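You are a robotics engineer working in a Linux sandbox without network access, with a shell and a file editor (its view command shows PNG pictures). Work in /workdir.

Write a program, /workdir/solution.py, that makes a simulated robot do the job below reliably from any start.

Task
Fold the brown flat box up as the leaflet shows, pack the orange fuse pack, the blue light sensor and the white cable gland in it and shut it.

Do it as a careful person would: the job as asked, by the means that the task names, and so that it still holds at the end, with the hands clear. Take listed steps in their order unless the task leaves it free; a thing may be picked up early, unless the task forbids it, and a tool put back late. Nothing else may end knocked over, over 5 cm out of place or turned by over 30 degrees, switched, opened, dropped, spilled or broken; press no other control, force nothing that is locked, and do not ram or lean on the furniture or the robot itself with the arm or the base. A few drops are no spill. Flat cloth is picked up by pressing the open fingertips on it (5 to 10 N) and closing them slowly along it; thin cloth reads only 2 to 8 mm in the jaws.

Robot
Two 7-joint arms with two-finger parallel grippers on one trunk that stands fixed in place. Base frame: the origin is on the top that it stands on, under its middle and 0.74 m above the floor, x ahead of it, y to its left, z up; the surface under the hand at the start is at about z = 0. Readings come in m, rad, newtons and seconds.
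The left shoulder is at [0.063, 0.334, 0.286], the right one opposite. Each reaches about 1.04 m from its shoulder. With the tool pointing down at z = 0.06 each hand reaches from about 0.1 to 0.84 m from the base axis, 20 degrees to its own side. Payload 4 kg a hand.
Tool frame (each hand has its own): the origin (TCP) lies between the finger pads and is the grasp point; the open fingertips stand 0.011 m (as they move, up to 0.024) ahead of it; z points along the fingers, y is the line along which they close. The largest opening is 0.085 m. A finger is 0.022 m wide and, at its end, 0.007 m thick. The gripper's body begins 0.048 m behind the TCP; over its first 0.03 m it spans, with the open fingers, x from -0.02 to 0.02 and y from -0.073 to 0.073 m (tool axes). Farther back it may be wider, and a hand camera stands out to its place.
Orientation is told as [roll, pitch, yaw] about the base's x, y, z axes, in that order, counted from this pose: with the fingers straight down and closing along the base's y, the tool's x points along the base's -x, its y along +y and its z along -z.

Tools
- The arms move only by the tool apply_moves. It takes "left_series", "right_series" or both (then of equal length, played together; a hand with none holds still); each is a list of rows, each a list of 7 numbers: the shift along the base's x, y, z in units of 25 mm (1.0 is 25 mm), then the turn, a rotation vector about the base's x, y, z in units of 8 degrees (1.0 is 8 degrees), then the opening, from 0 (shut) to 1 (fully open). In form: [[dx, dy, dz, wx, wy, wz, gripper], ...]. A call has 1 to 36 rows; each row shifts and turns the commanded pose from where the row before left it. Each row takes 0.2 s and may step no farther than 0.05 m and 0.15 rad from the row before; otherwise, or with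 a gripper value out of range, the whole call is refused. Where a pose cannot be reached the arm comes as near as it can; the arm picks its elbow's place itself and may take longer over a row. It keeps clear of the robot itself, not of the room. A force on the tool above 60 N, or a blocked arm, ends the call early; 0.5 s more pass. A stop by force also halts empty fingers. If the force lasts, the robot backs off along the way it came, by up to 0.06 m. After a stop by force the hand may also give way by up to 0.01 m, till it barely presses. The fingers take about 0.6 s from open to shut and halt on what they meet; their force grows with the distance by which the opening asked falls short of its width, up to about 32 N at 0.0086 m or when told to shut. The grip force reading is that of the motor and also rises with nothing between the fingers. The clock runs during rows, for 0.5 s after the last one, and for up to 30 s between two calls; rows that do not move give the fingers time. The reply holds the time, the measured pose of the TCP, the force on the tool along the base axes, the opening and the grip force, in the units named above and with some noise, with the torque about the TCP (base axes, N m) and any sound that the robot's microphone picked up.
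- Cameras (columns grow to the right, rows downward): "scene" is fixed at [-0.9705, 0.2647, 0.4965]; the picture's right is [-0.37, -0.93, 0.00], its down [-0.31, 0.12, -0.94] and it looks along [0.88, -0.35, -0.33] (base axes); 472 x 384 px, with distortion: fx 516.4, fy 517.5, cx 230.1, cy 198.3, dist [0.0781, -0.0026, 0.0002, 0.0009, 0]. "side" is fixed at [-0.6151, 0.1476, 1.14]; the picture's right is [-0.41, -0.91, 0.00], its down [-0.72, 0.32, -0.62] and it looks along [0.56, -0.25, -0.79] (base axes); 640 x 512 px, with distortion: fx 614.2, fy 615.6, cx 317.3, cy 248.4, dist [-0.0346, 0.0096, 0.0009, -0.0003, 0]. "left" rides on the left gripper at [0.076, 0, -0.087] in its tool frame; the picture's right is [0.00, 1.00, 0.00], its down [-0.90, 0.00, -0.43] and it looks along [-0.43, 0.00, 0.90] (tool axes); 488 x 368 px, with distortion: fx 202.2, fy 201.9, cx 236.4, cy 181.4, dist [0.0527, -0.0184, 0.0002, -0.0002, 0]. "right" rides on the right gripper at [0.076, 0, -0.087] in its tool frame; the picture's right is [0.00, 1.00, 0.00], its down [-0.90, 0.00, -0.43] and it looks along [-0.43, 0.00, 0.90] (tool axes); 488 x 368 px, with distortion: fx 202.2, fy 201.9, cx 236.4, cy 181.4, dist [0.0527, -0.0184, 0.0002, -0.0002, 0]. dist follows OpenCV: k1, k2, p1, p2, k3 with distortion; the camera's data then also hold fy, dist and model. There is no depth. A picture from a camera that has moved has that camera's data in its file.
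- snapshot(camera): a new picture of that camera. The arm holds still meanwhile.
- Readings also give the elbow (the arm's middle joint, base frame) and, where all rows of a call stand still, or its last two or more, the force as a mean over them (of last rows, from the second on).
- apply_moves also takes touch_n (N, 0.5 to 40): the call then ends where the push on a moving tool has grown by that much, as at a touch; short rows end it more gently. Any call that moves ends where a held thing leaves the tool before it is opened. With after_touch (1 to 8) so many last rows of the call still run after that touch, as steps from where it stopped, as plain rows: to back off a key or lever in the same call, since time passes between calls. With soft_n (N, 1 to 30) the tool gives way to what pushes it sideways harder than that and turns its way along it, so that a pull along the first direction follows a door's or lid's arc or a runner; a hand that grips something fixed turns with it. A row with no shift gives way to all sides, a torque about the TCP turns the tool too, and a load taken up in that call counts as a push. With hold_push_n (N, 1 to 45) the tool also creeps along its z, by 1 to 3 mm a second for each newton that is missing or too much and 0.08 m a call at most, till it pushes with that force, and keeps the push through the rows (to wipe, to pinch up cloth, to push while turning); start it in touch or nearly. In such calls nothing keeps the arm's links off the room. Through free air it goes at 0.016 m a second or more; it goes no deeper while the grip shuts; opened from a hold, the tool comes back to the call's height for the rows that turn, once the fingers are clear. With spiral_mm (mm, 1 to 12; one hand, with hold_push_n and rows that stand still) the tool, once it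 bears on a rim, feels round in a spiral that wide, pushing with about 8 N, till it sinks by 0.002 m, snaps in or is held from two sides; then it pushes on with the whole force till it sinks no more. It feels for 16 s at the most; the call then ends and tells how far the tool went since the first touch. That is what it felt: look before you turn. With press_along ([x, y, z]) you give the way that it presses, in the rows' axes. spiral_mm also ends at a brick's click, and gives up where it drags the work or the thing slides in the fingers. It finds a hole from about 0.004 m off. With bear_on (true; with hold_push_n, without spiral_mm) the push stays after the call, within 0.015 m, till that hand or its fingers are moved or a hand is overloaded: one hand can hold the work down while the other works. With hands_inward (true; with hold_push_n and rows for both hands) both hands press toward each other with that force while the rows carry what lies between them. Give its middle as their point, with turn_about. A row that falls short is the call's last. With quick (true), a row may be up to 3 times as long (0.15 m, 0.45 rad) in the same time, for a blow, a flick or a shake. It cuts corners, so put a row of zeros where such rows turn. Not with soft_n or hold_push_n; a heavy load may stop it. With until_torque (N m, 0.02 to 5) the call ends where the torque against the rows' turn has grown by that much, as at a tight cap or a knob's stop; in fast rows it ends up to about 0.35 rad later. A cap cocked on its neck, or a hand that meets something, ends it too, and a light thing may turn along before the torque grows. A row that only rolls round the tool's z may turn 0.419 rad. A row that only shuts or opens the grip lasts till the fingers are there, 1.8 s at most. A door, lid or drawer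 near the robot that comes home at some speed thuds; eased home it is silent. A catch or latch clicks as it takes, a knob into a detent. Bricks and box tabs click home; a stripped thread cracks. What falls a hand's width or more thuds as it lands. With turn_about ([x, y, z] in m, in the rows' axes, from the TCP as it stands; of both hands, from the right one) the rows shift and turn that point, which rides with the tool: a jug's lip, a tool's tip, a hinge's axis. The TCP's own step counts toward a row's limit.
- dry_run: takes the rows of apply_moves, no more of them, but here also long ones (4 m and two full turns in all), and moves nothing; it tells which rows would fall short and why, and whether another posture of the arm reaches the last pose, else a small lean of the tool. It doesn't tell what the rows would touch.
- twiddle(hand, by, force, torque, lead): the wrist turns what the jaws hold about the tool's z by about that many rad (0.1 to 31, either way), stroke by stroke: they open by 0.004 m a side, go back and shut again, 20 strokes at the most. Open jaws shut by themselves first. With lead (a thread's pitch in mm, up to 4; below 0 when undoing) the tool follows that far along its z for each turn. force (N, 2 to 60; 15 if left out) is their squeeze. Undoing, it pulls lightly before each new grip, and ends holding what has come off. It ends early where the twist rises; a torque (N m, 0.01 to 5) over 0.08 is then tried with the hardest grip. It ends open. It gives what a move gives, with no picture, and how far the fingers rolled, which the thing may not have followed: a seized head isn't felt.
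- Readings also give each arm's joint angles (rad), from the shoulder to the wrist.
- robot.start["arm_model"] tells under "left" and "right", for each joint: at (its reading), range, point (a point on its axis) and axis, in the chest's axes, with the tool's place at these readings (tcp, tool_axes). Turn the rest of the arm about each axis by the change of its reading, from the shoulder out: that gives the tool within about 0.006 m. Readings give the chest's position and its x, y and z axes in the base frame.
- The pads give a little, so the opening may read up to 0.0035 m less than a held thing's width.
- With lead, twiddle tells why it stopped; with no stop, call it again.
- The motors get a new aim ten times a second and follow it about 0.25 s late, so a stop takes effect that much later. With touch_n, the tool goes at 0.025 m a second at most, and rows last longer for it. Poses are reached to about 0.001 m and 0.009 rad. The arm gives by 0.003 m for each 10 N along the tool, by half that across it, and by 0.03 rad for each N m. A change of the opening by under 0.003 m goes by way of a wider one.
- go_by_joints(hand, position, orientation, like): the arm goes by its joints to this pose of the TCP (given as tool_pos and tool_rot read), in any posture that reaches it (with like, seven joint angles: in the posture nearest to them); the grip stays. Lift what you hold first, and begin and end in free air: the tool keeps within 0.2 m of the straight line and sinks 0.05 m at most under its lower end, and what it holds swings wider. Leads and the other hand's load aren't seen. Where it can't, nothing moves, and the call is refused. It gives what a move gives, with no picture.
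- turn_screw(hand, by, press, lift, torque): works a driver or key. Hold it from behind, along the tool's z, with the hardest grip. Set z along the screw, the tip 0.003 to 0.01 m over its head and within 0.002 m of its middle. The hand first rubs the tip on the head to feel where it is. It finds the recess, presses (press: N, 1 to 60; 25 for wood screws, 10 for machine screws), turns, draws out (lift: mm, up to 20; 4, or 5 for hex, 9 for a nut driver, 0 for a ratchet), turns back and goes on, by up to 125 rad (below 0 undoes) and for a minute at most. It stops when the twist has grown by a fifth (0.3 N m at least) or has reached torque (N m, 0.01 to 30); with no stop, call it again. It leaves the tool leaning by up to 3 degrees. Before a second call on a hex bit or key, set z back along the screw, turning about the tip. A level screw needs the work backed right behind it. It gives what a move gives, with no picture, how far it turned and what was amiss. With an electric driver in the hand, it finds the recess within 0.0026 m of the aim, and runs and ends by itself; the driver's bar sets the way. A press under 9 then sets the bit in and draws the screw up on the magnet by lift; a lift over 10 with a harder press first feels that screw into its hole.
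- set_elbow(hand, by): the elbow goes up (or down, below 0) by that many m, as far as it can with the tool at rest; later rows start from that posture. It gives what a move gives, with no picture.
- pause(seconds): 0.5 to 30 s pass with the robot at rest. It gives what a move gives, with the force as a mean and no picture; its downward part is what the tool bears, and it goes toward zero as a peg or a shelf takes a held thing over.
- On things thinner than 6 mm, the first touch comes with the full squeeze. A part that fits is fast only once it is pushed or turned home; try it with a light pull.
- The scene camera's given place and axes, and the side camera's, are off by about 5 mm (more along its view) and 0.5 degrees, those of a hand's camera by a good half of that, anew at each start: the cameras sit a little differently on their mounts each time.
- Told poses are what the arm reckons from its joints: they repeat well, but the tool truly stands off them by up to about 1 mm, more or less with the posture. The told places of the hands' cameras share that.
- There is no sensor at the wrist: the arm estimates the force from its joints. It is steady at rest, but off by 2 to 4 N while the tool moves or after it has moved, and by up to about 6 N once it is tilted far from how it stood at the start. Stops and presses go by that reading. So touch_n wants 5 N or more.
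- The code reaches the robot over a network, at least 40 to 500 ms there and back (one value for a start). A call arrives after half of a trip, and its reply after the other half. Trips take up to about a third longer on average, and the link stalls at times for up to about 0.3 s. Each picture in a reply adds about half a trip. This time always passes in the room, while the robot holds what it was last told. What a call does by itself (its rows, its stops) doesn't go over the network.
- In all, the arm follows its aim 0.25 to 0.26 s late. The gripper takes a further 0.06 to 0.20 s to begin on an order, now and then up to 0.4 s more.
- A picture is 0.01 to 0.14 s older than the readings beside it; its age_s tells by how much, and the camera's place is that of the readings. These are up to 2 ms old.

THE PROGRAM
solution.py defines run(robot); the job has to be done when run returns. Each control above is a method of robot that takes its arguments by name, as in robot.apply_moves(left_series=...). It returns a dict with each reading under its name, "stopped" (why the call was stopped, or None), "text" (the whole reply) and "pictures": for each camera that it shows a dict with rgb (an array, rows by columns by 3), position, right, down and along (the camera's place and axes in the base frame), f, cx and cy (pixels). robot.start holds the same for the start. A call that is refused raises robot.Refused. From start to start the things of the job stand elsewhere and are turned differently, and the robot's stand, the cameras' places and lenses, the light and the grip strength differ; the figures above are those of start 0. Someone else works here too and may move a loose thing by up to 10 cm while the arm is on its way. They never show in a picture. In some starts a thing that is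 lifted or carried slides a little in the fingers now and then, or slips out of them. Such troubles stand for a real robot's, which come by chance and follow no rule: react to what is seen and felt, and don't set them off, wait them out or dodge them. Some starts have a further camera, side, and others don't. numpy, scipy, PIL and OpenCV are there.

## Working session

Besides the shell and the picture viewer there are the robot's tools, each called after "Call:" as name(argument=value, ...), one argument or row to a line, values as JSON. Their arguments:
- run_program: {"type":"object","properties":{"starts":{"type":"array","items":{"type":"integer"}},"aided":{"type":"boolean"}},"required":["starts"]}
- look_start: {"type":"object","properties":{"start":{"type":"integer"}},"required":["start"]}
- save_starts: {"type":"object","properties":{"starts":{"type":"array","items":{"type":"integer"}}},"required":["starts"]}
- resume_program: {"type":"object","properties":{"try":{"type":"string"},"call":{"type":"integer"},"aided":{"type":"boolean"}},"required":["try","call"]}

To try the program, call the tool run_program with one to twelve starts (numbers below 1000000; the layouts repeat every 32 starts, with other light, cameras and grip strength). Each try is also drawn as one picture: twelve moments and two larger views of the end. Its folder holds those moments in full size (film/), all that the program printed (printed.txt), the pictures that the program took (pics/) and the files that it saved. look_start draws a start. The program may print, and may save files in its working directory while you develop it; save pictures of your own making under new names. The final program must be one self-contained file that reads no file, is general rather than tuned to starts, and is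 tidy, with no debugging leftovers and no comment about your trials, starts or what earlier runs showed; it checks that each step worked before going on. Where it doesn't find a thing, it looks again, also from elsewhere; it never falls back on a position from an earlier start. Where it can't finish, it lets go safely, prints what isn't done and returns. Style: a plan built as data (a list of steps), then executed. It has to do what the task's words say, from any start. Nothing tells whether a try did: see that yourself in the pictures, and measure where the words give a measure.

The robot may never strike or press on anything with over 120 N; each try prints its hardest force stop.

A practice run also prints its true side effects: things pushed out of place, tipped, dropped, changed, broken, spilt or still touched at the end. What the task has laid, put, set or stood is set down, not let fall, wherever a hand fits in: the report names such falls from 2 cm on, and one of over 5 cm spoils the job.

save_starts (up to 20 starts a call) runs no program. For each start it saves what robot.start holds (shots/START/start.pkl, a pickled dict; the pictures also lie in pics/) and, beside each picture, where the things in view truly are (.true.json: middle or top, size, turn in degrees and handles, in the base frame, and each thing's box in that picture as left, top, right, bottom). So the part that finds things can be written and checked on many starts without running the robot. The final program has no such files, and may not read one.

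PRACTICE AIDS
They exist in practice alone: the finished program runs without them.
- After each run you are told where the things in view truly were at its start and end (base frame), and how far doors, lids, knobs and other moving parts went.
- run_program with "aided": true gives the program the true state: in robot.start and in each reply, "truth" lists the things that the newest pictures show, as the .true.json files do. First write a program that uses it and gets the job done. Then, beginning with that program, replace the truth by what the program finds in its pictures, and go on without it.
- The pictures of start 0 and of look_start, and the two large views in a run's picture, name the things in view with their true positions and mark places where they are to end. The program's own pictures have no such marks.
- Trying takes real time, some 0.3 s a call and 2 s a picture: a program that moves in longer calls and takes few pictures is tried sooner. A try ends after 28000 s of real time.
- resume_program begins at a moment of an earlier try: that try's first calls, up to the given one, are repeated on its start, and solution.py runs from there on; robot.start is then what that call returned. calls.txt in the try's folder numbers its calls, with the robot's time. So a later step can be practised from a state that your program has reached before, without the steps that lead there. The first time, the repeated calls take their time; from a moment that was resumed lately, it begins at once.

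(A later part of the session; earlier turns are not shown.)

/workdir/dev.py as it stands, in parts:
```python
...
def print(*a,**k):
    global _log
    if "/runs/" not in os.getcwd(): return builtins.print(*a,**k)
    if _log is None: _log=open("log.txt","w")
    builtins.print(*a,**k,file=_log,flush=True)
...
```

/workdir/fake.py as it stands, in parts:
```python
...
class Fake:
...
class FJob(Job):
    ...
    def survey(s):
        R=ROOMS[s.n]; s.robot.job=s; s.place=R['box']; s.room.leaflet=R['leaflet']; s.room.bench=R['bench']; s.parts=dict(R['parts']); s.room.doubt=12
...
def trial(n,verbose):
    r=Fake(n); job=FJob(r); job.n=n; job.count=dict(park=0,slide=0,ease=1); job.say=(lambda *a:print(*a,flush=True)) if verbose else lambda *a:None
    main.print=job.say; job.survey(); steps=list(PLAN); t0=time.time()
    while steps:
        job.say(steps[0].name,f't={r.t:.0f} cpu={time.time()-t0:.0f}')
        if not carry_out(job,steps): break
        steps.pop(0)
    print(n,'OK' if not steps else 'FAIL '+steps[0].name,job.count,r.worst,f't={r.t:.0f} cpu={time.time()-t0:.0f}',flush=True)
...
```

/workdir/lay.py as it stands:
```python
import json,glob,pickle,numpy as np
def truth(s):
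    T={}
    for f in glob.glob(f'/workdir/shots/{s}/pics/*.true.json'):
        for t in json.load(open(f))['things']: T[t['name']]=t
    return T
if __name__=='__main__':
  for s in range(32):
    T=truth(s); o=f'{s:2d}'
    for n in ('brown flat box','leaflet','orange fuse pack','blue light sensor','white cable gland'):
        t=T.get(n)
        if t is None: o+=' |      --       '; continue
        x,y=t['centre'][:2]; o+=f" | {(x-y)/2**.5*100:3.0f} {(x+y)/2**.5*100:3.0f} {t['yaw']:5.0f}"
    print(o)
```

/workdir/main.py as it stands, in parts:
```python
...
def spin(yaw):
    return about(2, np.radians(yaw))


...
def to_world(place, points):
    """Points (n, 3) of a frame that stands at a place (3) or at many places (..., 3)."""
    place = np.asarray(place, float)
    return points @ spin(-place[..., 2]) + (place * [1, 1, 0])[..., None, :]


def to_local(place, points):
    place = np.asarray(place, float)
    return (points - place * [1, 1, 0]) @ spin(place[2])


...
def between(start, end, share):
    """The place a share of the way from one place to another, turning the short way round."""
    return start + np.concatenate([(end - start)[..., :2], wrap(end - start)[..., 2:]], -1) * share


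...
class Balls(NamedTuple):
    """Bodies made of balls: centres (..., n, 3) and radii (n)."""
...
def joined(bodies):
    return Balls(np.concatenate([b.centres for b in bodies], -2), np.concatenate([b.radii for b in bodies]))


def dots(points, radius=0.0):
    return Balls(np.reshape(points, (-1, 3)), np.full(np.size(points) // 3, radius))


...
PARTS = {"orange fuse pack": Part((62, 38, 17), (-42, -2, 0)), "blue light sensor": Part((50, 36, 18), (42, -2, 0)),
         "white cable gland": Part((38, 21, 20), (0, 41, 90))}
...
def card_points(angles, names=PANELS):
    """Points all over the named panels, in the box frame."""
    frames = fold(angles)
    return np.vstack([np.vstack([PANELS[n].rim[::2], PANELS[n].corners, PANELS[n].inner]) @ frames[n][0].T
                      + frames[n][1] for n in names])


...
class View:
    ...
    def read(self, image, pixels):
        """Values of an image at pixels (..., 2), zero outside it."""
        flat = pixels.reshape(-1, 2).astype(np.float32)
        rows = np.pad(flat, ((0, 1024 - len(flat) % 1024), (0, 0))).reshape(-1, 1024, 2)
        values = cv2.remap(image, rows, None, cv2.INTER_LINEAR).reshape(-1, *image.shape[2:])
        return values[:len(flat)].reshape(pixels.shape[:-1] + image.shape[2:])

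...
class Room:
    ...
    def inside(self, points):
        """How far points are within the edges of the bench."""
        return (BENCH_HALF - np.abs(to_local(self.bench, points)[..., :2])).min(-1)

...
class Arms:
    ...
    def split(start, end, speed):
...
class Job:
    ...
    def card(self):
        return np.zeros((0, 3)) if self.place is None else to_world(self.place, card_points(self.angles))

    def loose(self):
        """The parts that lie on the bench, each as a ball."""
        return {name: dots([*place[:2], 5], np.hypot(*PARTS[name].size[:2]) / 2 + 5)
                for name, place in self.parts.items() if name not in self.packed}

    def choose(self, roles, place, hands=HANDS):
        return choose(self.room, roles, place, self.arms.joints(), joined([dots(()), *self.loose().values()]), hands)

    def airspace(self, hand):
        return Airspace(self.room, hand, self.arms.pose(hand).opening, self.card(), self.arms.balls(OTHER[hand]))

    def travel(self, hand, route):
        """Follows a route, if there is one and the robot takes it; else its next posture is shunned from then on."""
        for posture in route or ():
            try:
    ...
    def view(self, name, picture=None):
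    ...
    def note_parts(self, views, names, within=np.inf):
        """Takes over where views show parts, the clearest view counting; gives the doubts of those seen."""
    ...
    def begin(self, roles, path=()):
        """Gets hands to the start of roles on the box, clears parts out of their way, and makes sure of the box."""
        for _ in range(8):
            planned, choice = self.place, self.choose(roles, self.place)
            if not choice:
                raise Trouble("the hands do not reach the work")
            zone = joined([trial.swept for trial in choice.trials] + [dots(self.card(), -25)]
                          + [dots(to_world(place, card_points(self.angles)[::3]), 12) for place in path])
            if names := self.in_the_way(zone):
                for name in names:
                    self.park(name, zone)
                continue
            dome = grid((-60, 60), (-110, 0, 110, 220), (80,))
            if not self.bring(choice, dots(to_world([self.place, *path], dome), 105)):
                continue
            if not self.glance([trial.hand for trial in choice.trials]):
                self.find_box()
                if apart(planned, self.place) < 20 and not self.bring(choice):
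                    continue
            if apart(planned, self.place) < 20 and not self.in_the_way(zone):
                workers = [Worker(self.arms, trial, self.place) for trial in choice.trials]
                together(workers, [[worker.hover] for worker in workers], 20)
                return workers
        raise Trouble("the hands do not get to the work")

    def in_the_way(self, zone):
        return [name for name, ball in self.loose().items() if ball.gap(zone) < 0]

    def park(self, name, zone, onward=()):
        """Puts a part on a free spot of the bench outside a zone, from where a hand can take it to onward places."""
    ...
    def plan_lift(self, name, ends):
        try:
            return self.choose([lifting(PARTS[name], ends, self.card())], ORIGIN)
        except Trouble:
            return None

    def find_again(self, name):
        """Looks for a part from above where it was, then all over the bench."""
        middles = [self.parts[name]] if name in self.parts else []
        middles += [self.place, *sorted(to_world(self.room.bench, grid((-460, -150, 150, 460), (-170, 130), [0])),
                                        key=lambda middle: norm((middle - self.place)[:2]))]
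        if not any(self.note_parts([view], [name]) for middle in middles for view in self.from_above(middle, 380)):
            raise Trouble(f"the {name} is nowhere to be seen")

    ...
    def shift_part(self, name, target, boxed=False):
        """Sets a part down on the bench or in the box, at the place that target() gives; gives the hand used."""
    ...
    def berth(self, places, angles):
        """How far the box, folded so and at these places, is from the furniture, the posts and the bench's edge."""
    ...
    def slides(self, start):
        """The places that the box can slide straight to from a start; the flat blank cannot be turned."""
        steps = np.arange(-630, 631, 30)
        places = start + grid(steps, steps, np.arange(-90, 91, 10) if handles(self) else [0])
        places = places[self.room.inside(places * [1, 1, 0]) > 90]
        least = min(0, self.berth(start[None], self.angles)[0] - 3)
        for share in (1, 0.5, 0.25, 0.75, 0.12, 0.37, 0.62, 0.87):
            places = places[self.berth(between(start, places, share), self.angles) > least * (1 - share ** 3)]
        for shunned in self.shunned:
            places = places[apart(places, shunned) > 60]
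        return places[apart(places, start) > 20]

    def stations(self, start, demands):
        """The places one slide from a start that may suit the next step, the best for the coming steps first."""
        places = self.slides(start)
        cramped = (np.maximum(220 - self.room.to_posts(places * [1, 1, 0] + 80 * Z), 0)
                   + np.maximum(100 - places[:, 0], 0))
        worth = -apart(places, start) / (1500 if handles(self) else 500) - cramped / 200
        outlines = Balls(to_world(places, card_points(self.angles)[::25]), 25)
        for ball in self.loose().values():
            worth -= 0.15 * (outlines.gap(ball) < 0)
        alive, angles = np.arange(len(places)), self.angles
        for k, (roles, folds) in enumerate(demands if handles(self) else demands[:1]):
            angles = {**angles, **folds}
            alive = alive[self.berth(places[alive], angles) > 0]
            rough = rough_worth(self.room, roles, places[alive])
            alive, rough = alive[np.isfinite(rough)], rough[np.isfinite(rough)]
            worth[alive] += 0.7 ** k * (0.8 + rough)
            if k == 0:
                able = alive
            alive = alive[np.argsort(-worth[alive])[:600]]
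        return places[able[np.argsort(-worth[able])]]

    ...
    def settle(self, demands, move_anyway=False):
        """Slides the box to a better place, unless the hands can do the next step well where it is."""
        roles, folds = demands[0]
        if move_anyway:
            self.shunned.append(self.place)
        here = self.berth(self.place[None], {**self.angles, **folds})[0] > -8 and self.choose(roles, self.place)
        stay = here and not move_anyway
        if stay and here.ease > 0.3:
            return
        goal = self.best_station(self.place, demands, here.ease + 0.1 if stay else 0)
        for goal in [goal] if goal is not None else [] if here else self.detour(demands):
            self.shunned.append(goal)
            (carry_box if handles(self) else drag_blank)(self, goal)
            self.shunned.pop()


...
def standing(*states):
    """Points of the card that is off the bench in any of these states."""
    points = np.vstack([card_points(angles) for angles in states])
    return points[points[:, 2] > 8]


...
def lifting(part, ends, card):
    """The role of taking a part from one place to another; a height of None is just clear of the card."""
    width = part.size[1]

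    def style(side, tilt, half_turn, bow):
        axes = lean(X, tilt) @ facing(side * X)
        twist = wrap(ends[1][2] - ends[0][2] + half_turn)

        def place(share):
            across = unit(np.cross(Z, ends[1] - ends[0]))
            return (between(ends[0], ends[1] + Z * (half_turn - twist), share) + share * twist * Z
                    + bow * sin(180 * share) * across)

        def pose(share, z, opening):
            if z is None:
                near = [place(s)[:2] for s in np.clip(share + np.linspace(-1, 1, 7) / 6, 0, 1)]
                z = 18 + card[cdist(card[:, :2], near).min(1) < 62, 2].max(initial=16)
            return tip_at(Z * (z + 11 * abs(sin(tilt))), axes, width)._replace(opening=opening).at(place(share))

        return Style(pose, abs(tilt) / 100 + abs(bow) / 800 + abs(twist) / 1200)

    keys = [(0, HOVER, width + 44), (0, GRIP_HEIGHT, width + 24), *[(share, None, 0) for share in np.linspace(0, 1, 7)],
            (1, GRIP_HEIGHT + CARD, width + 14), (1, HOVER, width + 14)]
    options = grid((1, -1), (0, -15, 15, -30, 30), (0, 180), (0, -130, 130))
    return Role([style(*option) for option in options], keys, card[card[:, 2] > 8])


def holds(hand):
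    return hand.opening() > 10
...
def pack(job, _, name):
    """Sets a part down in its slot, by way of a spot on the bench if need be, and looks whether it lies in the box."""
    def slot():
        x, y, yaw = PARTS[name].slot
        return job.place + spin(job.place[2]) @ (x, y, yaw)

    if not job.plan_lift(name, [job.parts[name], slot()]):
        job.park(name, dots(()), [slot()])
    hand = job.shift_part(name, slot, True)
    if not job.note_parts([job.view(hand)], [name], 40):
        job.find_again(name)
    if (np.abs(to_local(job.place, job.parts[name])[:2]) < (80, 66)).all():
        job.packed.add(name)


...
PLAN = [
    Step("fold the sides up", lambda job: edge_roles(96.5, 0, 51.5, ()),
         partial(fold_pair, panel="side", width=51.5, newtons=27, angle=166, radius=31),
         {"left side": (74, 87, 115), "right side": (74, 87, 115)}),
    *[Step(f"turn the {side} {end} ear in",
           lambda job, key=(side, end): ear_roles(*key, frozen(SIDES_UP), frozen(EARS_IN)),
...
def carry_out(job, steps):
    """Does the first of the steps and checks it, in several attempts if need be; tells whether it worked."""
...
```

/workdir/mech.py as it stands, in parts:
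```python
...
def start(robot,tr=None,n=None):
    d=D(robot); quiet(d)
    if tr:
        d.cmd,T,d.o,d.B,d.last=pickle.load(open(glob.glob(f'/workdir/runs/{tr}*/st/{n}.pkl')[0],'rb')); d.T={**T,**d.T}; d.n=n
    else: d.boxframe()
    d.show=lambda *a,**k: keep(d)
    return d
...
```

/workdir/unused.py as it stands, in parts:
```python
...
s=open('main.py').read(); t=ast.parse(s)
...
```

```bash
cd /workdir && cat src/4_planner.py && sed -n 1,200p src/1_geometry.py
```

```text
# ---------------------------------------------------------------- planning

class Room:
    """What stands round the arms: the robot's own posts, the leaflet, and the pegboard behind the bench."""
    WAYS = unit(np.vstack([grid((-1, 0, 1), (-1, 0, 1), (0,))[[0, 1, 2, 3, 5, 6, 7, 8]], Z,
                           [(x, y, z) for x in (-300, 0, 300) for y, z in ((-265, 152.5), (265, 40.5), (0, 300))]]))
    EXTENT = (LEAFLET @ WAYS.T).max(0)

    def __init__(self):
        self.leaflet = self.bench = None
        self.doubt = 40.0
        self.dead_ends = []

    def to_posts(self, points):
        gaps = []
        for start, end, radius in POSTS:
            along = np.clip((points - start) @ (end - start) / norm(end - start) ** 2, 0, 1)
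            gaps.append(norm(points - start - along[..., None] * (end - start)) - radius)
        return np.minimum.reduce(gaps)

    def to_furniture(self, points):
        gaps = np.full(points.shape[:-1], 999.0)
        if self.leaflet is not None:
            gaps = (to_local(self.leaflet, points) @ self.WAYS.T - self.EXTENT).max(-1)
        if self.bench is not None:
            gaps = np.minimum(gaps, BENCH_HALF[1] + 10 - to_local(self.bench, points)[..., 1])
        return gaps - self.doubt

    def gap(self, balls):
        return (np.minimum(self.to_posts(balls.centres) - 6, self.to_furniture(balls.centres)) - balls.radii).min(-1)

    def inside(self, points):
        """How far points are within the edges of the bench."""
        return (BENCH_HALF - np.abs(to_local(self.bench, points)[..., :2])).min(-1)

    def ease(self, hand, q, opening):
        """How far postures are from all limits and obstacles: 0 at one, 1 or more when well clear."""
        balls = body_balls(hand, q, opening)
        upper = SHOULDER[hand] + (balls.centres[..., -5:-4, :] - SHOULDER[hand]) * np.linspace(0.15, 0.8, 3)[:, None]
        own = norm(balls.centres[..., :-10, None, :] - upper[..., None, :, :]) - balls.radii[:-10, None]
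        return np.minimum.reduce([
            (np.minimum(q - JOINT_LOW, JOINT_HIGH - q).min(-1) - 0.05) / 0.25, (q[..., 3] - 0.3) / 0.5,
            (np.abs(q[..., 5]) - 0.1) / 0.25, self.gap(balls) / 35, (own.min((-1, -2)) - 85) / 35,
            *[norm(q - end) / 0.4 - 1 for arm, end in self.dead_ends if arm == hand]])

    def rough_ease(self, role, hand, places):
        """A quick guess at the ease of each of a role's styles (columns) at many places (rows)."""
        wrists = to_world(places, role.wrists.reshape(-1, 3)).reshape(len(places), *role.wrists.shape)
        reach = norm(wrists - SHOULDER[hand])
        bend = np.arccos(np.clip((reach ** 2 - UPPER_ARM ** 2 - FOREARM ** 2) / (2 * UPPER_ARM * FOREARM), -1, 1))
        ease = np.minimum((JOINT_HIGH[3] - 0.05 - bend) / 0.25, (bend - 0.3) / 0.5).min(-1) * (hand in role.hands)
        i, j = np.nonzero(ease > 0)
        if len(i):
            wrists, ahead = wrists[i, j], role.axes[j, :, :, 2] @ spin(-places[i, 2])
            arms = []
            for swing in (-50, 0, 50):
                elbows = elbow_for(hand, wrists, swing)
                bend = np.arccos(np.clip((unit(wrists - elbows) * ahead).sum(-1), -1, 1))
                centres, radii = arm_balls(hand, elbows, wrists)
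                gap = self.gap(Balls(centres[..., 3::2, :], radii[3::2]))
                arms.append(np.minimum((JOINT_HIGH[5] - 0.05 - bend) / 0.25, gap / 35).min(-1))
            palms = Balls(to_world(places[i], role.bulk.centres[j]), role.bulk.radii)
            ease[i, j] = np.minimum.reduce([ease[i, j], np.max(arms, 0), self.gap(palms) / 35])
        return np.minimum(ease, 1)


class Style(NamedTuple):
    """One way of holding the hand for a motion: gives the pose for the motion's coordinates."""
    pose: Callable
    cost: float = 0.0


class Role:
    """A hand's share of a step: the styles that keep it off the card and the bench, tried at key coordinates."""

    def __init__(self, styles, keys, card=(), touching=6, margin=0.0):
        self.keys, self.hands, card = keys, HANDS, dots(card, margin)
        kept = []
        for style in styles:
            poses = [style.pose(*key) for key in keys]
            balls = [hand_balls(pose.opening) for pose in poses]
            palms = np.array([pose.point + b[:, :3] @ pose.axes.T for pose, b in zip(poses, balls)])
            radii = balls[0][:, 3]
            if (Balls(palms[:, touching:], radii[touching:]).gap(card).min() > -1
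                    and (palms[:, 6:, 2] - radii[6:]).min() > 2):
                kept.append((style, [p.point for p in poses], [p.axes for p in poses], palms))
        if not kept:
            raise Trouble("no room for the hand")
        self.styles, *arrays = zip(*kept)
        self.points, self.axes, palms = (np.array(column) for column in arrays)
        self.openings = [pose.opening for pose in poses]
        self.costs = np.array([style.cost for style in self.styles])
        self.wrists = self.points - WRIST_TO_TCP * self.axes[..., 2]
        self.palms = Balls(palms.reshape(len(kept), -1, 3), np.tile(radii, len(keys)))
        big = np.tile(np.isin(np.arange(len(radii)), (0, 8, 9, 13, 15, 18, 20)), len(keys))
        self.bulk = Balls(self.palms.centres[:, big], self.palms.radii[big])


@cache
def hands_ease(first, second):
    """For each pair of two roles' styles, how well the hands keep clear of each other."""
    return np.array([(second.bulk.gap(Balls(centres, first.bulk.radii)) - 4) / 30 for centres in first.bulk.centres])


class Trial(NamedTuple):
    """A role played by one hand in one style, from the posture q on."""
    hand: str
    role: Role
    style: Style
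    q: np.ndarray
    swept: Balls
    ease: float
    cost: float


class Choice(NamedTuple):
    trials: tuple
    ease: float
    worth: float


def trials(room, role, hand, place, q_now, loose):
    """The best ways for a hand to play a role, found by following the arm through the keys."""
    rough = room.rough_ease(role, hand, place[None])[0]
    best = [i for i in np.argsort(role.costs - rough) if rough[i] > 0][:48]
    if not best:
        return []
    way, swing, flip = grid(best, np.arange(-75, 76, 25), (1, -1)).T
    way = way.astype(int)
    points, axes = to_world(place, role.points)[way], spin(place[2]) @ role.axes[way]
    first = q = postures(hand, points[:, 0], axes[:, 0], swing, flip)
    ease, swept = np.ones(len(q)), []
    cost = role.costs[way] + np.abs(swing) / 600 + norm(q - q_now) / 60
    for k, opening in enumerate(role.openings):
        for share in (1 / 4, 1 / 3, 1 / 2, 1, 1) if k else (0,):
            q = follow(hand, q, points[:, k], axes[:, k], share)
            ease = np.minimum(ease, room.ease(hand, q, opening))
        swept.append(body_balls(hand, q, opening))
        ok = ease > 0
        if not ok.any():
            return []
        way, first, q, ease, cost, points, axes = (a[ok] for a in (way, first, q, ease, cost, points, axes))
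        swept = [Balls(balls.centres[ok], balls.radii) for balls in swept]
    swept = joined(swept)
    cost = cost + 0.3 * (swept.gap(loose) < 0)
    found = []
    for i in np.argsort(cost - ease):
        if sum(trial.style is role.styles[way[i]] for trial in found) < 4:
            found.append(Trial(hand, role, role.styles[way[i]], first[i], Balls(swept.centres[i], swept.radii),
                               ease[i], cost[i]))
    return found


def choose(room, roles, place, joints, loose, hands=HANDS):
    """The hands, styles and postures that play one or two roles best at a place, or None."""
    options = []
    for order in itertools.permutations(hands, len(roles)):
        columns = [trials(room, role, hand, place, joints[hand], loose) for role, hand in zip(roles, order)]
        for team in itertools.product(*columns):
            ease = min(trial.ease for trial in team)
            options.append(Choice(team, ease, ease - sum(trial.cost for trial in team)))
    best = None
    for option in sorted(options, key=lambda option: -option.worth):
        if best and option.worth <= best.worth:
            break
        ease = option.ease
        if len(roles) == 2:
            a, b = option.trials
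            if hands_ease(*roles)[a.role.styles.index(a.style), b.role.styles.index(b.style)] <= 0:
                continue
            ease = min(ease, (a.swept.gap(b.swept) - 4) / 30)
        if ease > 0 and (not best or option.worth - option.ease + ease > best.worth):
            best = Choice(option.trials, ease, option.worth - option.ease + ease)
    return best


def rough_worth(room, roles, places):
    """A quick guess at how well one or two roles can be played at many places; -inf where not at all."""
    best = np.full(len(places), -np.inf)
    for order in itertools.permutations(HANDS, len(roles)):
        rows, tables = np.arange(len(places)), []
        for role, hand in zip(roles, order):
            table = room.rough_ease(role, hand, places[rows]) if len(rows) else np.zeros((0, len(role.styles)))
            ok = table.max(1) > 0
            rows, tables = rows[ok], [t[ok] for t in tables + [table]]
        ease, cost = tables[0], roles[0].costs
        if len(roles) == 2:
            ease = np.minimum(np.minimum(ease[:, :, None], tables[1][:, None]), hands_ease(*roles))
            cost = cost[:, None] + roles[1].costs
        worth = np.where(ease > 0, ease - cost, -np.inf).reshape(len(rows), cost.size).max(1)
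        best[rows] = np.maximum(best[rows], worth)
    return best


class Airspace:
    """Where one arm may travel, among the room, the card and other bodies."""

    def __init__(self, room, hand, opening, card, bodies):
        self.room, self.hand, self.opening, self.bodies = room, hand, opening, bodies
        self.card = cKDTree(card)
        self.random = np.random.default_rng()

    def freedom(self, q):
        balls = body_balls(self.hand, q, self.opening)
        near = self.card.query(balls.centres, distance_upper_bound=100)[0]
        low = (np.minimum(near - 15, balls.centres[..., 2] - 60) - balls.radii).min(-1)
        return np.minimum.reduce([low, self.room.gap(balls) - 5, balls.gap(self.bodies) - 15])

    def fit_for_a_stop(self, q):
        """Which postures are free and easy, with the fingers pointing downward."""
        _, _, tcp, axes, _ = links(self.hand, q)
        fit = (axes[:, 2, 2] < -0.4) & (tcp[:, 2] < 750) & (self.room.ease(self.hand, q, self.opening) > 0)
        if fit.any():
            fit[fit] = self.freedom(q[fit]) > 8
        return fit

    def postures_near(self, q):
        q = q + self.random.normal(size=q.shape) * self.random.choice([0.12, 0.25, 0.5, 0.9], (len(q), 1))
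        return q[self.fit_for_a_stop(q)]

    def free(self, ends, a, b):
        """Whether straight joint moves are free; near the given ends they may be as tight as those are."""
        q = a[..., None, :] + (b - a)[..., None, :] * np.linspace(0, 1, 12 + int(6 * norm(b - a).max()))[:, None]
        least = (self.freedom(ends) - 2 + 25 * norm(q[..., None, :] - ends)).min(-1)
        return (self.freedom(q) > np.minimum(0, least)).all(-1)

    def grow(self, tree, targets, free):
        """Lengthens a tree's paths, each target drawing the nearest of them some way toward itself."""
        tips = np.array([path[-1] for path in tree])
        nearest = cdist(targets, tips).argmin(1)
        ends = tips[nearest] + (targets - tips[nearest]) * self.random.choice([0.3, 0.6, 1, 1], (len(targets), 1))
        fit = np.nonzero(self.fit_for_a_stop(ends))[0][:160]
        if len(fit):
            tree += [tree[nearest[i]] + [ends[i]] for i in fit[free(tips[nearest[fit]], ends[fit])]]
        return np.array([path[-1] for path in tree]), np.array([norm(np.diff(path, axis=0)).sum() for path in tree])

    def route(self, start, goal, rounds=8):
        """Postures that lead from one posture to another by straight joint moves, or None."""
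        free = partial(self.free, np.array([start, goal]))
        if free(start, goal):
            return [goal]
        out, back = [[start]], [[goal]]
        seeds = start + (goal - start) * self.random.uniform(-0.2, 1.2, (1200, 1)).clip(0, 1)
        for k in range(rounds):
            targets = self.postures_near(seeds)
            if not len(targets):
                continue
            (a, to_a), (b, to_b) = (self.grow(tree, targets, free) for tree in (out, back))
            length = to_a[:, None] + (1.5 + 2 * k) * cdist(a, b) + to_b
            i, j = np.unravel_index(np.argsort(length, None)[:160], length.shape)
            for n in np.nonzero(free(a[i], b[j]))[0][:1]:
                path, route = np.array(out[i[n]] + back[j[n]][::-1]), []
                while len(path) > 1:
                    path = path[1 + np.nonzero(free(path[0], path[1:]))[0].max(initial=0):]
                    route.append(path[0])
                return route
            seeds = self.random.choice(np.vstack([a, b, targets]), 1200)
        return None

    def way_out(self, start, work):
        """A route to the nearest posture that is well clear of some work, or None."""
        q = self.postures_near(np.tile(start, (3000, 1)))
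        q = q[body_balls(self.hand, q, self.opening).gap(work) > 45]
        if not len(q):
            return None
        q = q[np.argsort(norm(q - start))[:240]]
        q = q[np.argsort(~self.free(start[None], start, q), kind="stable")]
        return next(filter(None, (self.route(start, goal, 2) for goal in q[::1 + len(q) // 8])), None)
"""Folds the flat box, packs the fuse pack, the light sensor and the cable gland into it and shuts it.

Lengths are in mm, angles in degrees, joint angles in rad. A "place" is (x, y, yaw) on the bench.
The box frame has its origin under the middle of the floor, the front wall at -y and the lid at +y.
The job is the list PLAN at the end of this file.
"""
import itertools
import re
from contextlib import suppress
from functools import cache, partial
from typing import Callable, NamedTuple

import cv2
import numpy as np
from scipy.spatial import cKDTree
from scipy.spatial.distance import cdist
from scipy.spatial.transform import Rotation

X, Y, Z = np.eye(3)
ORIGIN = np.zeros(3)


class Trouble(Exception):
    """A step could not be done as planned."""


class Refusal(Trouble):
    """The robot would not do a call, and nothing has moved."""


# ---------------------------------------------------------------- geometry

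def sin(angle):
    return np.sin(np.radians(angle))


def cos(angle):
    return np.cos(np.radians(angle))


def norm(v):
    return np.linalg.norm(v, axis=-1)


def unit(v):
    v = np.asarray(v, float)
    return v / np.maximum(norm(v), 1e-9)[..., None]


def wrap(angle):
    return (angle + 180) % 360 - 180


def grid(*axes):
    """All combinations of the values on the axes, one to a row."""
    return np.stack(np.meshgrid(*axes, indexing="ij"), -1).reshape(-1, len(axes)).astype(float)


def turn(axis, angle):
    return cv2.Rodrigues(unit(axis) * np.radians(angle))[0]


def about(axis, rad):
    """Rotations about the y (1) or z (2) axis, for an array of angles."""
    i, j = (axis + 1) % 3, (axis + 2) % 3
    R = np.zeros(np.shape(rad) + (3, 3))
    R[..., axis, axis] = 1
    R[..., i, i] = R[..., j, j] = np.cos(rad)
    R[..., j, i] = np.sin(rad)
    R[..., i, j] = -R[..., j, i]
    return R


def spin(yaw):
    return about(2, np.radians(yaw))


def flipped(R):
    return np.swapaxes(R, -1, -2)


def rotvec(R):
    return Rotation.from_matrix(R.reshape(-1, 3, 3)).as_rotvec().reshape(R.shape[:-1])


def to_world(place, points):
    """Points (n, 3) of a frame that stands at a place (3) or at many places (..., 3)."""
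    place = np.asarray(place, float)
    return points @ spin(-place[..., 2]) + (place * [1, 1, 0])[..., None, :]


def to_local(place, points):
    place = np.asarray(place, float)
    return (points - place * [1, 1, 0]) @ spin(place[2])


def rim(corners, step):
    """Points along the edges of a closed polygon, each with its edge's direction."""
    points, ways = [], []
    for a, b in zip(corners, np.roll(corners, -1, 0)):
        n = max(1, int(norm(b - a) / step))
        points.append(a + np.outer((np.arange(n) + 0.5) / n, b - a))
        ways.append(np.tile(unit(b - a), (n, 1)))
    return np.vstack(points), np.vstack(ways)


def between(start, end, share):
    """The place a share of the way from one place to another, turning the short way round."""
    return start + np.concatenate([(end - start)[..., :2], wrap(end - start)[..., 2:]], -1) * share


def apart(a, b):
    """How far two places are from each other, a degree counting as 3 mm."""
    return np.hypot(norm((a - b)[..., :2]), 3 * wrap((a - b)[..., 2]))


def spread_out(places, distance, most):
    """The first few of some places, but for those that are near an earlier one."""
    for _ in range(most):
        if len(places):
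            yield places[0]
            places = places[apart(places, places[0]) > distance]


class Balls(NamedTuple):
    """Bodies made of balls: centres (..., n, 3) and radii (n)."""
    centres: np.ndarray
    radii: np.ndarray

    def gap(self, other):
        """The least gap between each of these bodies and one other body."""
        gaps = cdist(self.centres.reshape(-1, 3), other.centres) - other.radii
        return (gaps.min(1, initial=np.inf).reshape(self.centres.shape[:-1]) - self.radii).min(-1)


def joined(bodies):
    return Balls(np.concatenate([b.centres for b in bodies], -2), np.concatenate([b.radii for b in bodies]))


def dots(points, radius=0.0):
    return Balls(np.reshape(points, (-1, 3)), np.full(np.size(points) // 3, radius))


# ---------------------------------------------------------------- the things

CARD = 3.0
BENCH_HALF = np.array([650.0, 360.0])
LEAFLET_FACE = np.array([[-210, -96.5, 0], [210, -96.5, 0], [210, 56, 265], [-210, 56, 265]])
LEAFLET = np.vstack([LEAFLET_FACE, [[-210, 96.5, 0], [210, 96.5, 0]]])


class Part(NamedTuple):
    """A thing to pack: its length, width and height as it lies, and its place in the box."""
    size: tuple
    slot: tuple


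PARTS = {"orange fuse pack": Part((62, 38, 17), (-42, -2, 0)), "blue light sensor": Part((50, 36, 18), (42, -2, 0)),
         "white cable gland": Part((38, 21, 20), (0, 41, 90))}


class Panel:
    """A convex piece of the blank, hinged to its parent along its first edge."""

    def __init__(self, parent, outline):
        corners = np.c_[np.array(outline, float), np.full(len(outline), CARD / 2)]
        self.parent, self.corners = parent, corners
        winding = np.sign(np.cross(corners[1] - corners[0], corners[2] - corners[1])[2])
        edges = unit(np.roll(corners, -1, 0) - corners) * winding
        self.axis = edges[0]
        self.normals = np.vstack([np.cross(edges, Z), Z, -Z])
        self.offsets = np.r_[(self.normals[:-2] * corners).sum(1), CARD, 0]
        self.rim, ways = rim(corners, 7)
        self.outward = np.cross(ways * winding, Z)
        self.on_hinge = np.abs((self.rim - corners[0]) @ self.normals[0]) < 0.1
        low, high = corners.min(0), corners.max(0)
        inner = grid(np.arange(low[0] + 11, high[0], 22), np.arange(low[1] + 11, high[1], 22), [CARD / 2])
        self.inner = inner[(inner @ self.normals.T < self.offsets).all(1)]


def blank():
    def strip(parent, half, start, end):
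        return Panel(parent, [(-half, start), (half, start), (half, end), (-half, end)])

    panels = {
        "floor": strip(None, 96.5, -81.6, 81.6),
        "front wall": strip("floor", 98, -81.6, -132.6),
        "wall top": strip("front wall", 97, -132.6, -139.4),
        "inner wall": strip("wall top", 93, -139.4, -188.5),
        "back wall": strip("floor", 98, 81.6, 132.4),
        "lid": strip("back wall", 92.2, 132.4, 285.2),
        "flap": Panel("lid", [(-88, 285.2), (88, 285.2), (76, 329), (-76, 329)]),
    }
    wing = np.array([(92.2, 279), (92.2, 137), (108, 144), (121, 155), (131, 169), (136, 185), (136, 261)])
    ear = np.array([(99.5, 78.2), (146, 78.2), (146, 117.2), (136, 136.7), (99.5, 136.7)])
    side = np.array([(96.5, -78.2), (96.5, 78.2), (148, 78.2), (148, -78.2)])
    for name, sx in SIDES.items():
        panels[f"{name} side"] = Panel("floor", side * [sx, 1])
        panels[f"{name} wing"] = Panel("lid", wing * [sx, 1])
        for end, sy in ENDS.items():
```

```bash
cd /workdir && cat fake.py && cat d69.py && ls
```

```text
"""kinematic stand-in for the robot: tests the planner on all layouts"""
import sys,time,pickle,traceback
import main; from main import *
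from lay import truth
np.set_printoptions(precision=0,suppress=True,linewidth=200)
ST=np.array([[1,-1],[1,1]])/2**.5
def st(p): return np.r_[ST@p[:2],wrap(p[2])]
def pl(t): return np.array([1000*t['centre'][0],1000*t['centre'][1],t['yaw']])
class Fake:
    class Refused(Exception): pass
    def __init__(s,n):
        s.start=pickle.load(open(f'shots/{n}/start.pkl','rb')); s.q={h:np.array(s.start[h+'_joint angles']) for h in HANDS}
        s.w={h:85. for h in HANDS}; s.cmd={h:links(h,s.q[h])[2:4] for h in HANDS}; s.t=0; s.held=0; s.worst={}; s.job=None
        s.start={**s.start,**s.read()}
    def read(s):
        r={'stopped':None,'text':'','clock':s.t}
        for h in HANDS:
            p,R=s.cmd[h]; r.update({h+'_tool_pos':p/1000,h+'_tool_rot':Rotation.from_matrix(R@TOOL_DOWN).as_euler('xyz'),h+'_gripper_width':max(s.w[h],s.held)/1000,h+'_wrist_force':[0,0,0],h+'_joint angles':s.q[h]})
        return r
    def watch(s,h):
        b=body_balls(h,s.q[h],s.w[h]); o=OTHER[h]
        for k,v in (('joint',100*np.minimum(s.q[h]-JOINT_LOW,JOINT_HIGH-s.q[h]).min()),('room',s.job.room.gap(b)+s.job.room.doubt),('arms',b.gap(body_balls(o,s.q[o],s.w[o])))):
            s.worst[k]=round(min(s.worst.get(k,99),v))
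            if v<0: print('   NEG',k,round(v),h,[f.name+':'+str(f.lineno) for f in traceback.extract_stack()[-7:-1]],flush=True)
    def apply_moves(s,**k):
        for h in HANDS:
            for row in k.get(h+'_series',[]):
                assert norm(np.array(row[:3]))<=2 and norm(np.array(row[3:6]))*8<=8.59
                p,R=s.cmd[h]; s.cmd[h]=p+25*np.array(row[:3]),cv2.Rodrigues(np.radians(8*np.array(row[3:6])))[0]@R; s.w[h]=85*row[6]
                for _ in range(2): s.q[h]=follow(h,s.q[h],*s.cmd[h],1)
            s.watch(h)
        s.t+=0.8+0.2*len(next(v for v in k.values() if isinstance(v,list))); return s.read()
    def pause(s,seconds): s.t+=seconds+.3; return s.read()
    def go_by_joints(s,hand,position,orientation,like):
        s.t+=1.5+np.abs(s.q[hand]-like).max(); s.q[hand]=np.array(like); s.cmd[hand]=links(hand,s.q[hand])[2:4]; s.watch(hand); return s.read()
Worker.press=lambda s,n:None
ROOMS=pickle.load(open('rooms.pkl','rb'))
class FJob(Job):
    def view(s,*a): return None
    def glance(s,h): s.robot.t+=.5*len(h); return True
    def note_parts(s,v,names,*a): return {n:1 for n in names}
    def check(s,folds):
        if s.acted: s.angles={**s.angles,**{n:a[1] for n,a in folds.items()}}
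        ok,s.acted=s.acted,False; return ok
    acted=False
    def survey(s):
        R=ROOMS[s.n]; s.robot.job=s; s.place=R['box']; s.room.leaflet=R['leaflet']; s.room.bench=R['bench']; s.parts=dict(R['parts']); s.room.doubt=12
    def shift_part(s,name,target,boxed=False):
        s.robot.held=PARTS[name].size[1]; a=s.parts[name]; h=super().shift_part(name,target,boxed); s.robot.held=0; s.arms.readings=s.robot.read()
        if not boxed: s.say('   park',name,st(a),st(s.parts[name]),h); s.count['park']+=1
        return h
    def begin(s,roles,path=()):
        w=super().begin(roles,path); c=s.last
        if len(path): s.count['slide']+=1
        else: s.acted=True
        s.say('   ', 'slide to '+str(st(path[-1])) if len(path) else 'at '+str(st(s.place)),f'ease {c.ease:.2f}',[(t.hand[0],t.role.styles.index(t.style),round(t.cost,2)) for t in c.trials]); 
        if not len(path): s.count['ease']=round(min(s.count['ease'],c.ease),2)
        return w
    def bring(s,c,*a):
        s.last=c; ok=super().bring(c,*a); s.arms.clicks=2
        if not ok: s.count['nobring']=s.count.get('nobring',0)+1; s.say('    no way')
        return ok
def trial(n,verbose):
    r=Fake(n); job=FJob(r); job.n=n; job.count=dict(park=0,slide=0,ease=1); job.say=(lambda *a:print(*a,flush=True)) if verbose else lambda *a:None
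    main.print=job.say; job.survey(); steps=list(PLAN); t0=time.time()
    while steps:
        job.say(steps[0].name,f't={r.t:.0f} cpu={time.time()-t0:.0f}')
        if not carry_out(job,steps): break
        steps.pop(0)
    print(n,'OK' if not steps else 'FAIL '+steps[0].name,job.count,r.worst,f't={r.t:.0f} cpu={time.time()-t0:.0f}',flush=True)
if __name__=='__main__':
    v=sys.argv[1]=='-v'
    for n in sys.argv[1+v:]:
        try: trial(int(n),v)
        except Exception: print(n,'CRASH',traceback.format_exc())
from fake import *
r=Fake(5); job=FJob(r); job.n=5; job.count=dict(park=0,slide=0,ease=1); job.say=print; main.print=print; job.survey()
job.parts={'orange fuse pack':np.array([412.,-39,-150]),'blue light sensor':np.array([440.,-158,-134]),'white cable gland':np.array([441.,-267,-93])}
for p in ([10,155,8],[25,90,9],[37,34,9],[45,-20,9],[60,-80,9]):
  job.place=np.array(p,float)
  t=time.time(); dem=[s.demand(job) for s in PLAN[:6]]
  places,w=job.stations(dem); print(p,len(places),round(time.time()-t,1))
  for k in range(6):
    if not len(places): break
    t=time.time(); there=job.choose(dem[0][0],places[0]); sl=job.choose([sliding(job,places[0])],job.place)
    print('  ',places[0],there and round(there.ease,2),sl and (round(sl.ease,2),round(sl.trials[0].cost,2),sl.trials[0].hand),round(time.time()-t,1))
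    places = places[apart(places, places[0]) > 45]
__pycache__
build
crop.py
d104.py
d104b.py
d41.py
d69.py
dev.py
devjob.py
eh.py
el.py
ep.py
ev.py
f13.txt
f5.txt
f8.txt
f_a.txt
f_b.txt
fake.py
fake1.txt
fall.txt
kin.py
l2.py
l3.py
lastlog
lay.py
lset.pkl
lset.py
main.py
main_057.py
main_063.py
main_066.py
main_069.py
main_071.py
main_072.py
mech.py
mkrooms.py
pics
probe.py
q1.py
q2.py
q3.py
q4.py
q5.py
q6.py
q7.py
q8.py
rooms.pkl
runs
seg
sheet
shots
solution.py
src
stages.py
start0
t1.py
t10.py
t11.py
t12.py
t2.py
t3.py
t4.py
t5.py
t6.py
t7.py
t8.py
t9.py
tab.py
tmp.png
tv.py
unused.py
vis.py
vw.py
```

```bash
cd /workdir && python3 - <<'E'
import re
p='src/6_job.py'; s=open(p).read()
def rep(a,b,n=1):
    global s
    assert s.count(a)==n,(a,s.count(a)); s=s.replace(a,b)
rep('''                for name, place in self.parts.items() if name not in self.packed}
''','''                for name, place in self.parts.items() if name not in self.packed}

    def in_box(self, name):
        return (np.abs(to_local(self.place, self.parts[name])[:2]) < (90, 72)).all()

    def wedged(self):
        """The loose parts that lie so near the outside of a standing wall that no hand can lift them."""
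        walls = dots(to_world(self.place, standing(self.angles)))
        return {name: ball for name, ball in self.loose().items()
                if ball.gap(walls) < 25 and not self.in_box(name) and not self.plan_lift(name, [self.parts[name]] * 2)}
''')
rep('''            zone = joined([trial.swept for trial in choice.trials] + [dots(self.card(), -25)]
                          + [dots(to_world(place, card_points(self.angles)[::3]), 12) for place in path])
            if names := self.in_the_way(zone):
''','''            zone = joined([trial.swept for trial in choice.trials] + [dots(self.card(), -25)]
                          + [dots(to_world(place, card_points(self.angles)[::3]), margin)
                             for place, margin in zip(path, np.linspace(12, 32, len(path)))])
            if names := self.in_the_way(zone, len(path) > 0):
''')
rep('''< 20 and not self.in_the_way(zone):''','''< 20 and not self.in_the_way(zone, len(path) > 0):''')
rep('''    def in_the_way(self, zone):
        return [name for name, ball in self.loose().items() if ball.gap(zone) < 0]
''','''    def in_the_way(self, zone, of_slide):
        """The loose parts in a zone; a slide is planned to take the box away from the wedged ones."""
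        return [name for name, ball in self.loose().items()
                if ball.gap(zone) < 0 and not (of_slide and (self.in_box(name) or name in self.wedged()))]
''')
rep('''        least = min(0, self.berth(start[None], self.angles)[0] - 3)
        for share in (1, 0.5, 0.25, 0.75, 0.12, 0.37, 0.62, 0.87):
            places = places[self.berth(between(start, places, share), self.angles) > least * (1 - share ** 3)]
''','''
        def clear_of(ball):
            return lambda places: Balls(to_world(places, card_points(self.angles)[::2]), 40).gap(ball)

        for gap in [partial(self.berth, angles=self.angles), *map(clear_of, self.wedged().values())]:
            least = min(0, gap(start[None])[0] - 3)
            for share in (1, 0.5, 0.25, 0.75, 0.12, 0.37, 0.62, 0.87):
                places = places[gap(between(start, places, share)) > least * (1 - share ** 3)]
''')
rep('''card_points(self.angles)[::25]), 25)''','''card_points(self.angles)[::25]), 40)''')
rep('''        stay = here and not move_anyway
''','''        stay = here and not move_anyway and not self.wedged()
''')
open(p,'w').write(s)
p='src/7_steps.py'; s=open(p).read()
rep('''keys, card[card[:, 2] > 8])


def holds''','''keys, card[card[:, 2] > 8], touching=0, margin=2)


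def holds''')
rep('''    """Sets a part down in its slot, by way of a spot on the bench if need be, and looks whether it lies in the box."""
''','''    """Sets a part down in its slot, by way of a spot on the bench if need be, and looks whether it lies in the box.

    One that has slipped into the box where no hand can get at it is left there.
    """
''')
rep('''    if not job.plan_lift(name, [job.parts[name], slot()]):
        job.park(name, dots(()), [slot()])
    hand = job.shift_part(name, slot, True)
    if not job.note_parts([job.view(hand)], [name], 40):
        job.find_again(name)
    if (np.abs(to_local(job.place, job.parts[name])[:2]) < (80, 66)).all():
''','''    direct, views = job.plan_lift(name, [job.parts[name], slot()]), []
    if direct or not job.in_box(name):
        if not direct:
            job.park(name, dots(()), [slot()])
        views.append(job.view(job.shift_part(name, slot, True)))
    if not job.note_parts(views, [name], 40):
        job.find_again(name)
    if job.in_box(name):
''')
open(p,'w').write(s)
E
./build && python3 unused.py; awk 'length>120' main.py; grep -n "def card_points" -A22 main.py; grep -n "def hand_balls" -A25 main.py; ls runs/072 | head -30
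```

```text
unused def run
223:def card_points(angles, names=PANELS):
224-    """Points all over the named panels, in the box frame."""
225-    frames = fold(angles)
226-    return np.vstack([np.vstack([PANELS[n].rim[::2], PANELS[n].corners, PANELS[n].inner]) @ frames[n][0].T
227-                      + frames[n][1] for n in names])
228-
229-
230-def branch(name):
231-    """A panel and all that hang on it."""
232-    return [name] + [n for child, panel in PANELS.items() if panel.parent == name for n in branch(child)]
233-
234-
235-def cast(origin, rays, frames, names=PANELS):
236-    """The number of the first panel that each ray meets (-1 for none) and how far away it is."""
237-    label, depth = np.full(len(rays), -1), np.full(len(rays), np.inf)
238-    for i, (name, panel) in enumerate(PANELS.items()):
239-        if name in names:
240-            R, t = frames[name]
241-            slope = (panel.normals @ R.T) @ rays.T
242-            slope[np.abs(slope) < 1e-9] = 1e-9
243-            reach = (panel.offsets - panel.normals @ R.T @ (origin - t))[:, None] / slope
244-            enter = np.where(slope < 0, reach, 0).max(0)
245-            hit = (enter < np.where(slope > 0, reach, np.inf).min(0)) & (enter < depth)
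306:def hand_balls(opening):
307-    """Balls (x, y, z, radius) in the tool frame that hold the hand; the first four are the pads."""
308-    half, tip = opening / 2, tip_ahead(opening)
309-    fingers = [(half + 2, tip - 9, 10), (half + 3, tip - 26, 11), (half * 0.8 + 14, tip - 48, 16),
310-               (half * 0.45 + 28, -40, 17), (half * 0.2 + 44, -60, 19), (28, -66, 22)]
311-    balls = [(0, side * y, z, r) for y, z, r in fingers for side in (-1, 1)]
312-    balls += [(0, 0, -62, 20), (0, 0, -108, 42), (0, 0, -145, 43), (84, 0, -100, 25), (56, 0, -108, 18),
313-              (-40, 0, -102, 23), (62, -25, -165, 25), (62, 25, -165, 25), (0, 0, -195, 45), (0, 0, -250, 47)]
314-    return np.array(balls, float)
315-
316-
317-def links(hand, q):
318-    """Elbow, wrist, TCP, tool axes and the joints' axes for joint angles (..., 7)."""
319-    angles = q * JOINT_SIGN[hand]
320-    R, axes, ahead = np.eye(3), [], []
321-    for i in range(7):
322-        R = R @ about(2 - i % 2, angles[..., i])
323-        axes.append(R[..., 2 - i % 2] * JOINT_SIGN[hand][i])
324-        ahead.append(R[..., 2])
325-    elbow = SHOULDER[hand] + UPPER_ARM * ahead[1]
326-    wrist = elbow + FOREARM * ahead[3]
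327-    return elbow, wrist, wrist + WRIST_TO_TCP * ahead[5], R @ FLANGE, np.stack(axes, -2)
328-
329-
330-def elbow_for(hand, wrist, swing):
331-    """The elbow for a wrist point, swung by so many degrees from its highest place."""ls: cannot access 'runs/072': No such file or directory
```

```bash
cd /workdir && cat > dw.py <<'E'
"""a part is put right beside a standing wall before a given step"""
from fake import *
def trial2(n,k,name,local,verbose):
    r=Fake(n); job=FJob(r); job.n=n; job.count=dict(park=0,slide=0,ease=1); job.say=(lambda *a:print(*a,flush=True)) if verbose else lambda *a:None
    main.print=job.say; job.survey(); steps=list(PLAN); t0=time.time(); i=0
    while steps:
        if i==k:
            job.parts[name]=job.place+spin(job.place[2])@np.array(local,float); print(n,k,'inside',round(job.room.inside(job.parts[name])),'wedged',list(job.wedged()),flush=True)
        job.say(steps[0].name,f't={r.t:.0f} cpu={time.time()-t0:.0f}')
        if not carry_out(job,steps): break
        steps.pop(0); i+=1
    print(n,k,'OK' if not steps else 'FAIL '+steps[0].name,job.count,r.worst,f't={r.t:.0f} cpu={time.time()-t0:.0f}',flush=True)
names=list(PARTS)
for a in sys.argv[2:]:
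    n,k,p,x,y,yaw=map(int,a.split(','))
    try: trial2(n,k,names[p],(x,y,yaw),sys.argv[1]=='-v')
    except Exception: print(a,'CRASH',traceback.format_exc())
E
(python3 dw.py -v 11,9,2,114,0,90 > w1.txt 2>&1 &
python3 dw.py -q 0,12,0,-121,10,90 3,7,1,0,-104,0 > w2.txt 2>&1; wait); cat w1.txt w2.txt
```

```text
fold the sides up t=0 cpu=0
   park blue light sensor [ 712. -120.   55.] [635. 257.  55.] right
    slide to [ 530. -104.   28.] ease 1.00 [('r', 1369, np.float64(0.14))]
    at [ 530. -104.   28.] ease 1.00 [('r', 8, np.float64(0.19)), ('l', 8, np.float64(0.19))]
turn the left back ear in t=100 cpu=6
   park orange fuse pack [ 808. -183.  169.] [722. 199. 169.] right
    slide to [ 572. -104.   48.] ease 1.00 [('r', 15, np.float64(0.02))]
    at [ 572. -104.   48.] ease 1.00 [('l', 15, np.float64(0.19)), ('r', 9, np.float64(0.28))]
turn the right back ear in t=185 cpu=28
    at [ 572. -104.   48.] ease 1.00 [('r', 73, np.float64(0.07)), ('l', 5, np.float64(0.04))]
turn the left front ear in t=223 cpu=29
    at [ 572. -104.   48.] ease 1.00 [('l', 15, np.float64(0.2)), ('r', 5, np.float64(0.05))]
turn the right front ear in t=262 cpu=30
    at [ 572. -104.   48.] ease 0.93 [('l', 21, np.float64(0.16)), ('r', 5, np.float64(0.09))]
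crease the front wall t=300 cpu=31
    at [ 572. -104.   48.] ease 1.00 [('l', 9, np.float64(0.2)), ('r', 7, np.float64(0.12))]
roll the inner wall in and lock its tabs t=381 cpu=32
    at [ 572. -104.   48.] ease 0.88 [('l', 9, np.float64(0.15)), ('r', 7, np.float64(0.2))]
see that the left back ear is still in t=435 cpu=34
    at [ 572. -104.   48.] ease 0.39 [('l', 10, np.float64(0.17)), ('r', 8, np.float64(0.27))]
see that the right back ear is still in t=481 cpu=36
    at [ 572. -104.   48.] ease 1.00 [('r', 52, np.float64(0.09)), ('l', 4, np.float64(0.05))]
11 9 inside 258 wedged ['white cable gland']
fold the lid's wings t=520 cpu=38
fold the lid's wings: the hands do not reach the work
fold the lid's wings: not yet as it should be
fold the lid's wings: the hands do not reach the work
fold the lid's wings: not yet as it should be
fold the lid's wings: the hands do not reach the work
fold the lid's wings: not yet as it should be
fold the lid's wings: the hands do not reach the work
fold the lid's wings: not yet as it should be
fold the lid's wings: the hands do not reach the work
fold the lid's wings: not yet as it should be
fold the lid's wings: the hands do not reach the work
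fold the lid's wings: not yet as it should be
fold the lid's wings: the hands do not reach the work
fold the lid's wings: not yet as it should be
fold the lid's wings: the hands do not reach the work
fold the lid's wings: not yet as it should be
11 9 FAIL fold the lid's wings {'park': 2, 'slide': 2, 'ease': np.float64(0.39)} {'joint': 25, 'room': 45, 'arms': 15} t=520 cpu=182
0 12 inside 170 wedged ['orange fuse pack']
0 12 OK {'park': 3, 'slide': 5, 'ease': np.float64(0.63)} {'joint': 23, 'room': 28, 'arms': 2} t=858 cpu=88
3 7 inside 307 wedged ['blue light sensor']
3 7 OK {'park': 4, 'slide': 4, 'ease': np.float64(0.46)} {'joint': 8, 'room': 13, 'arms': 22} t=897 cpu=81
```

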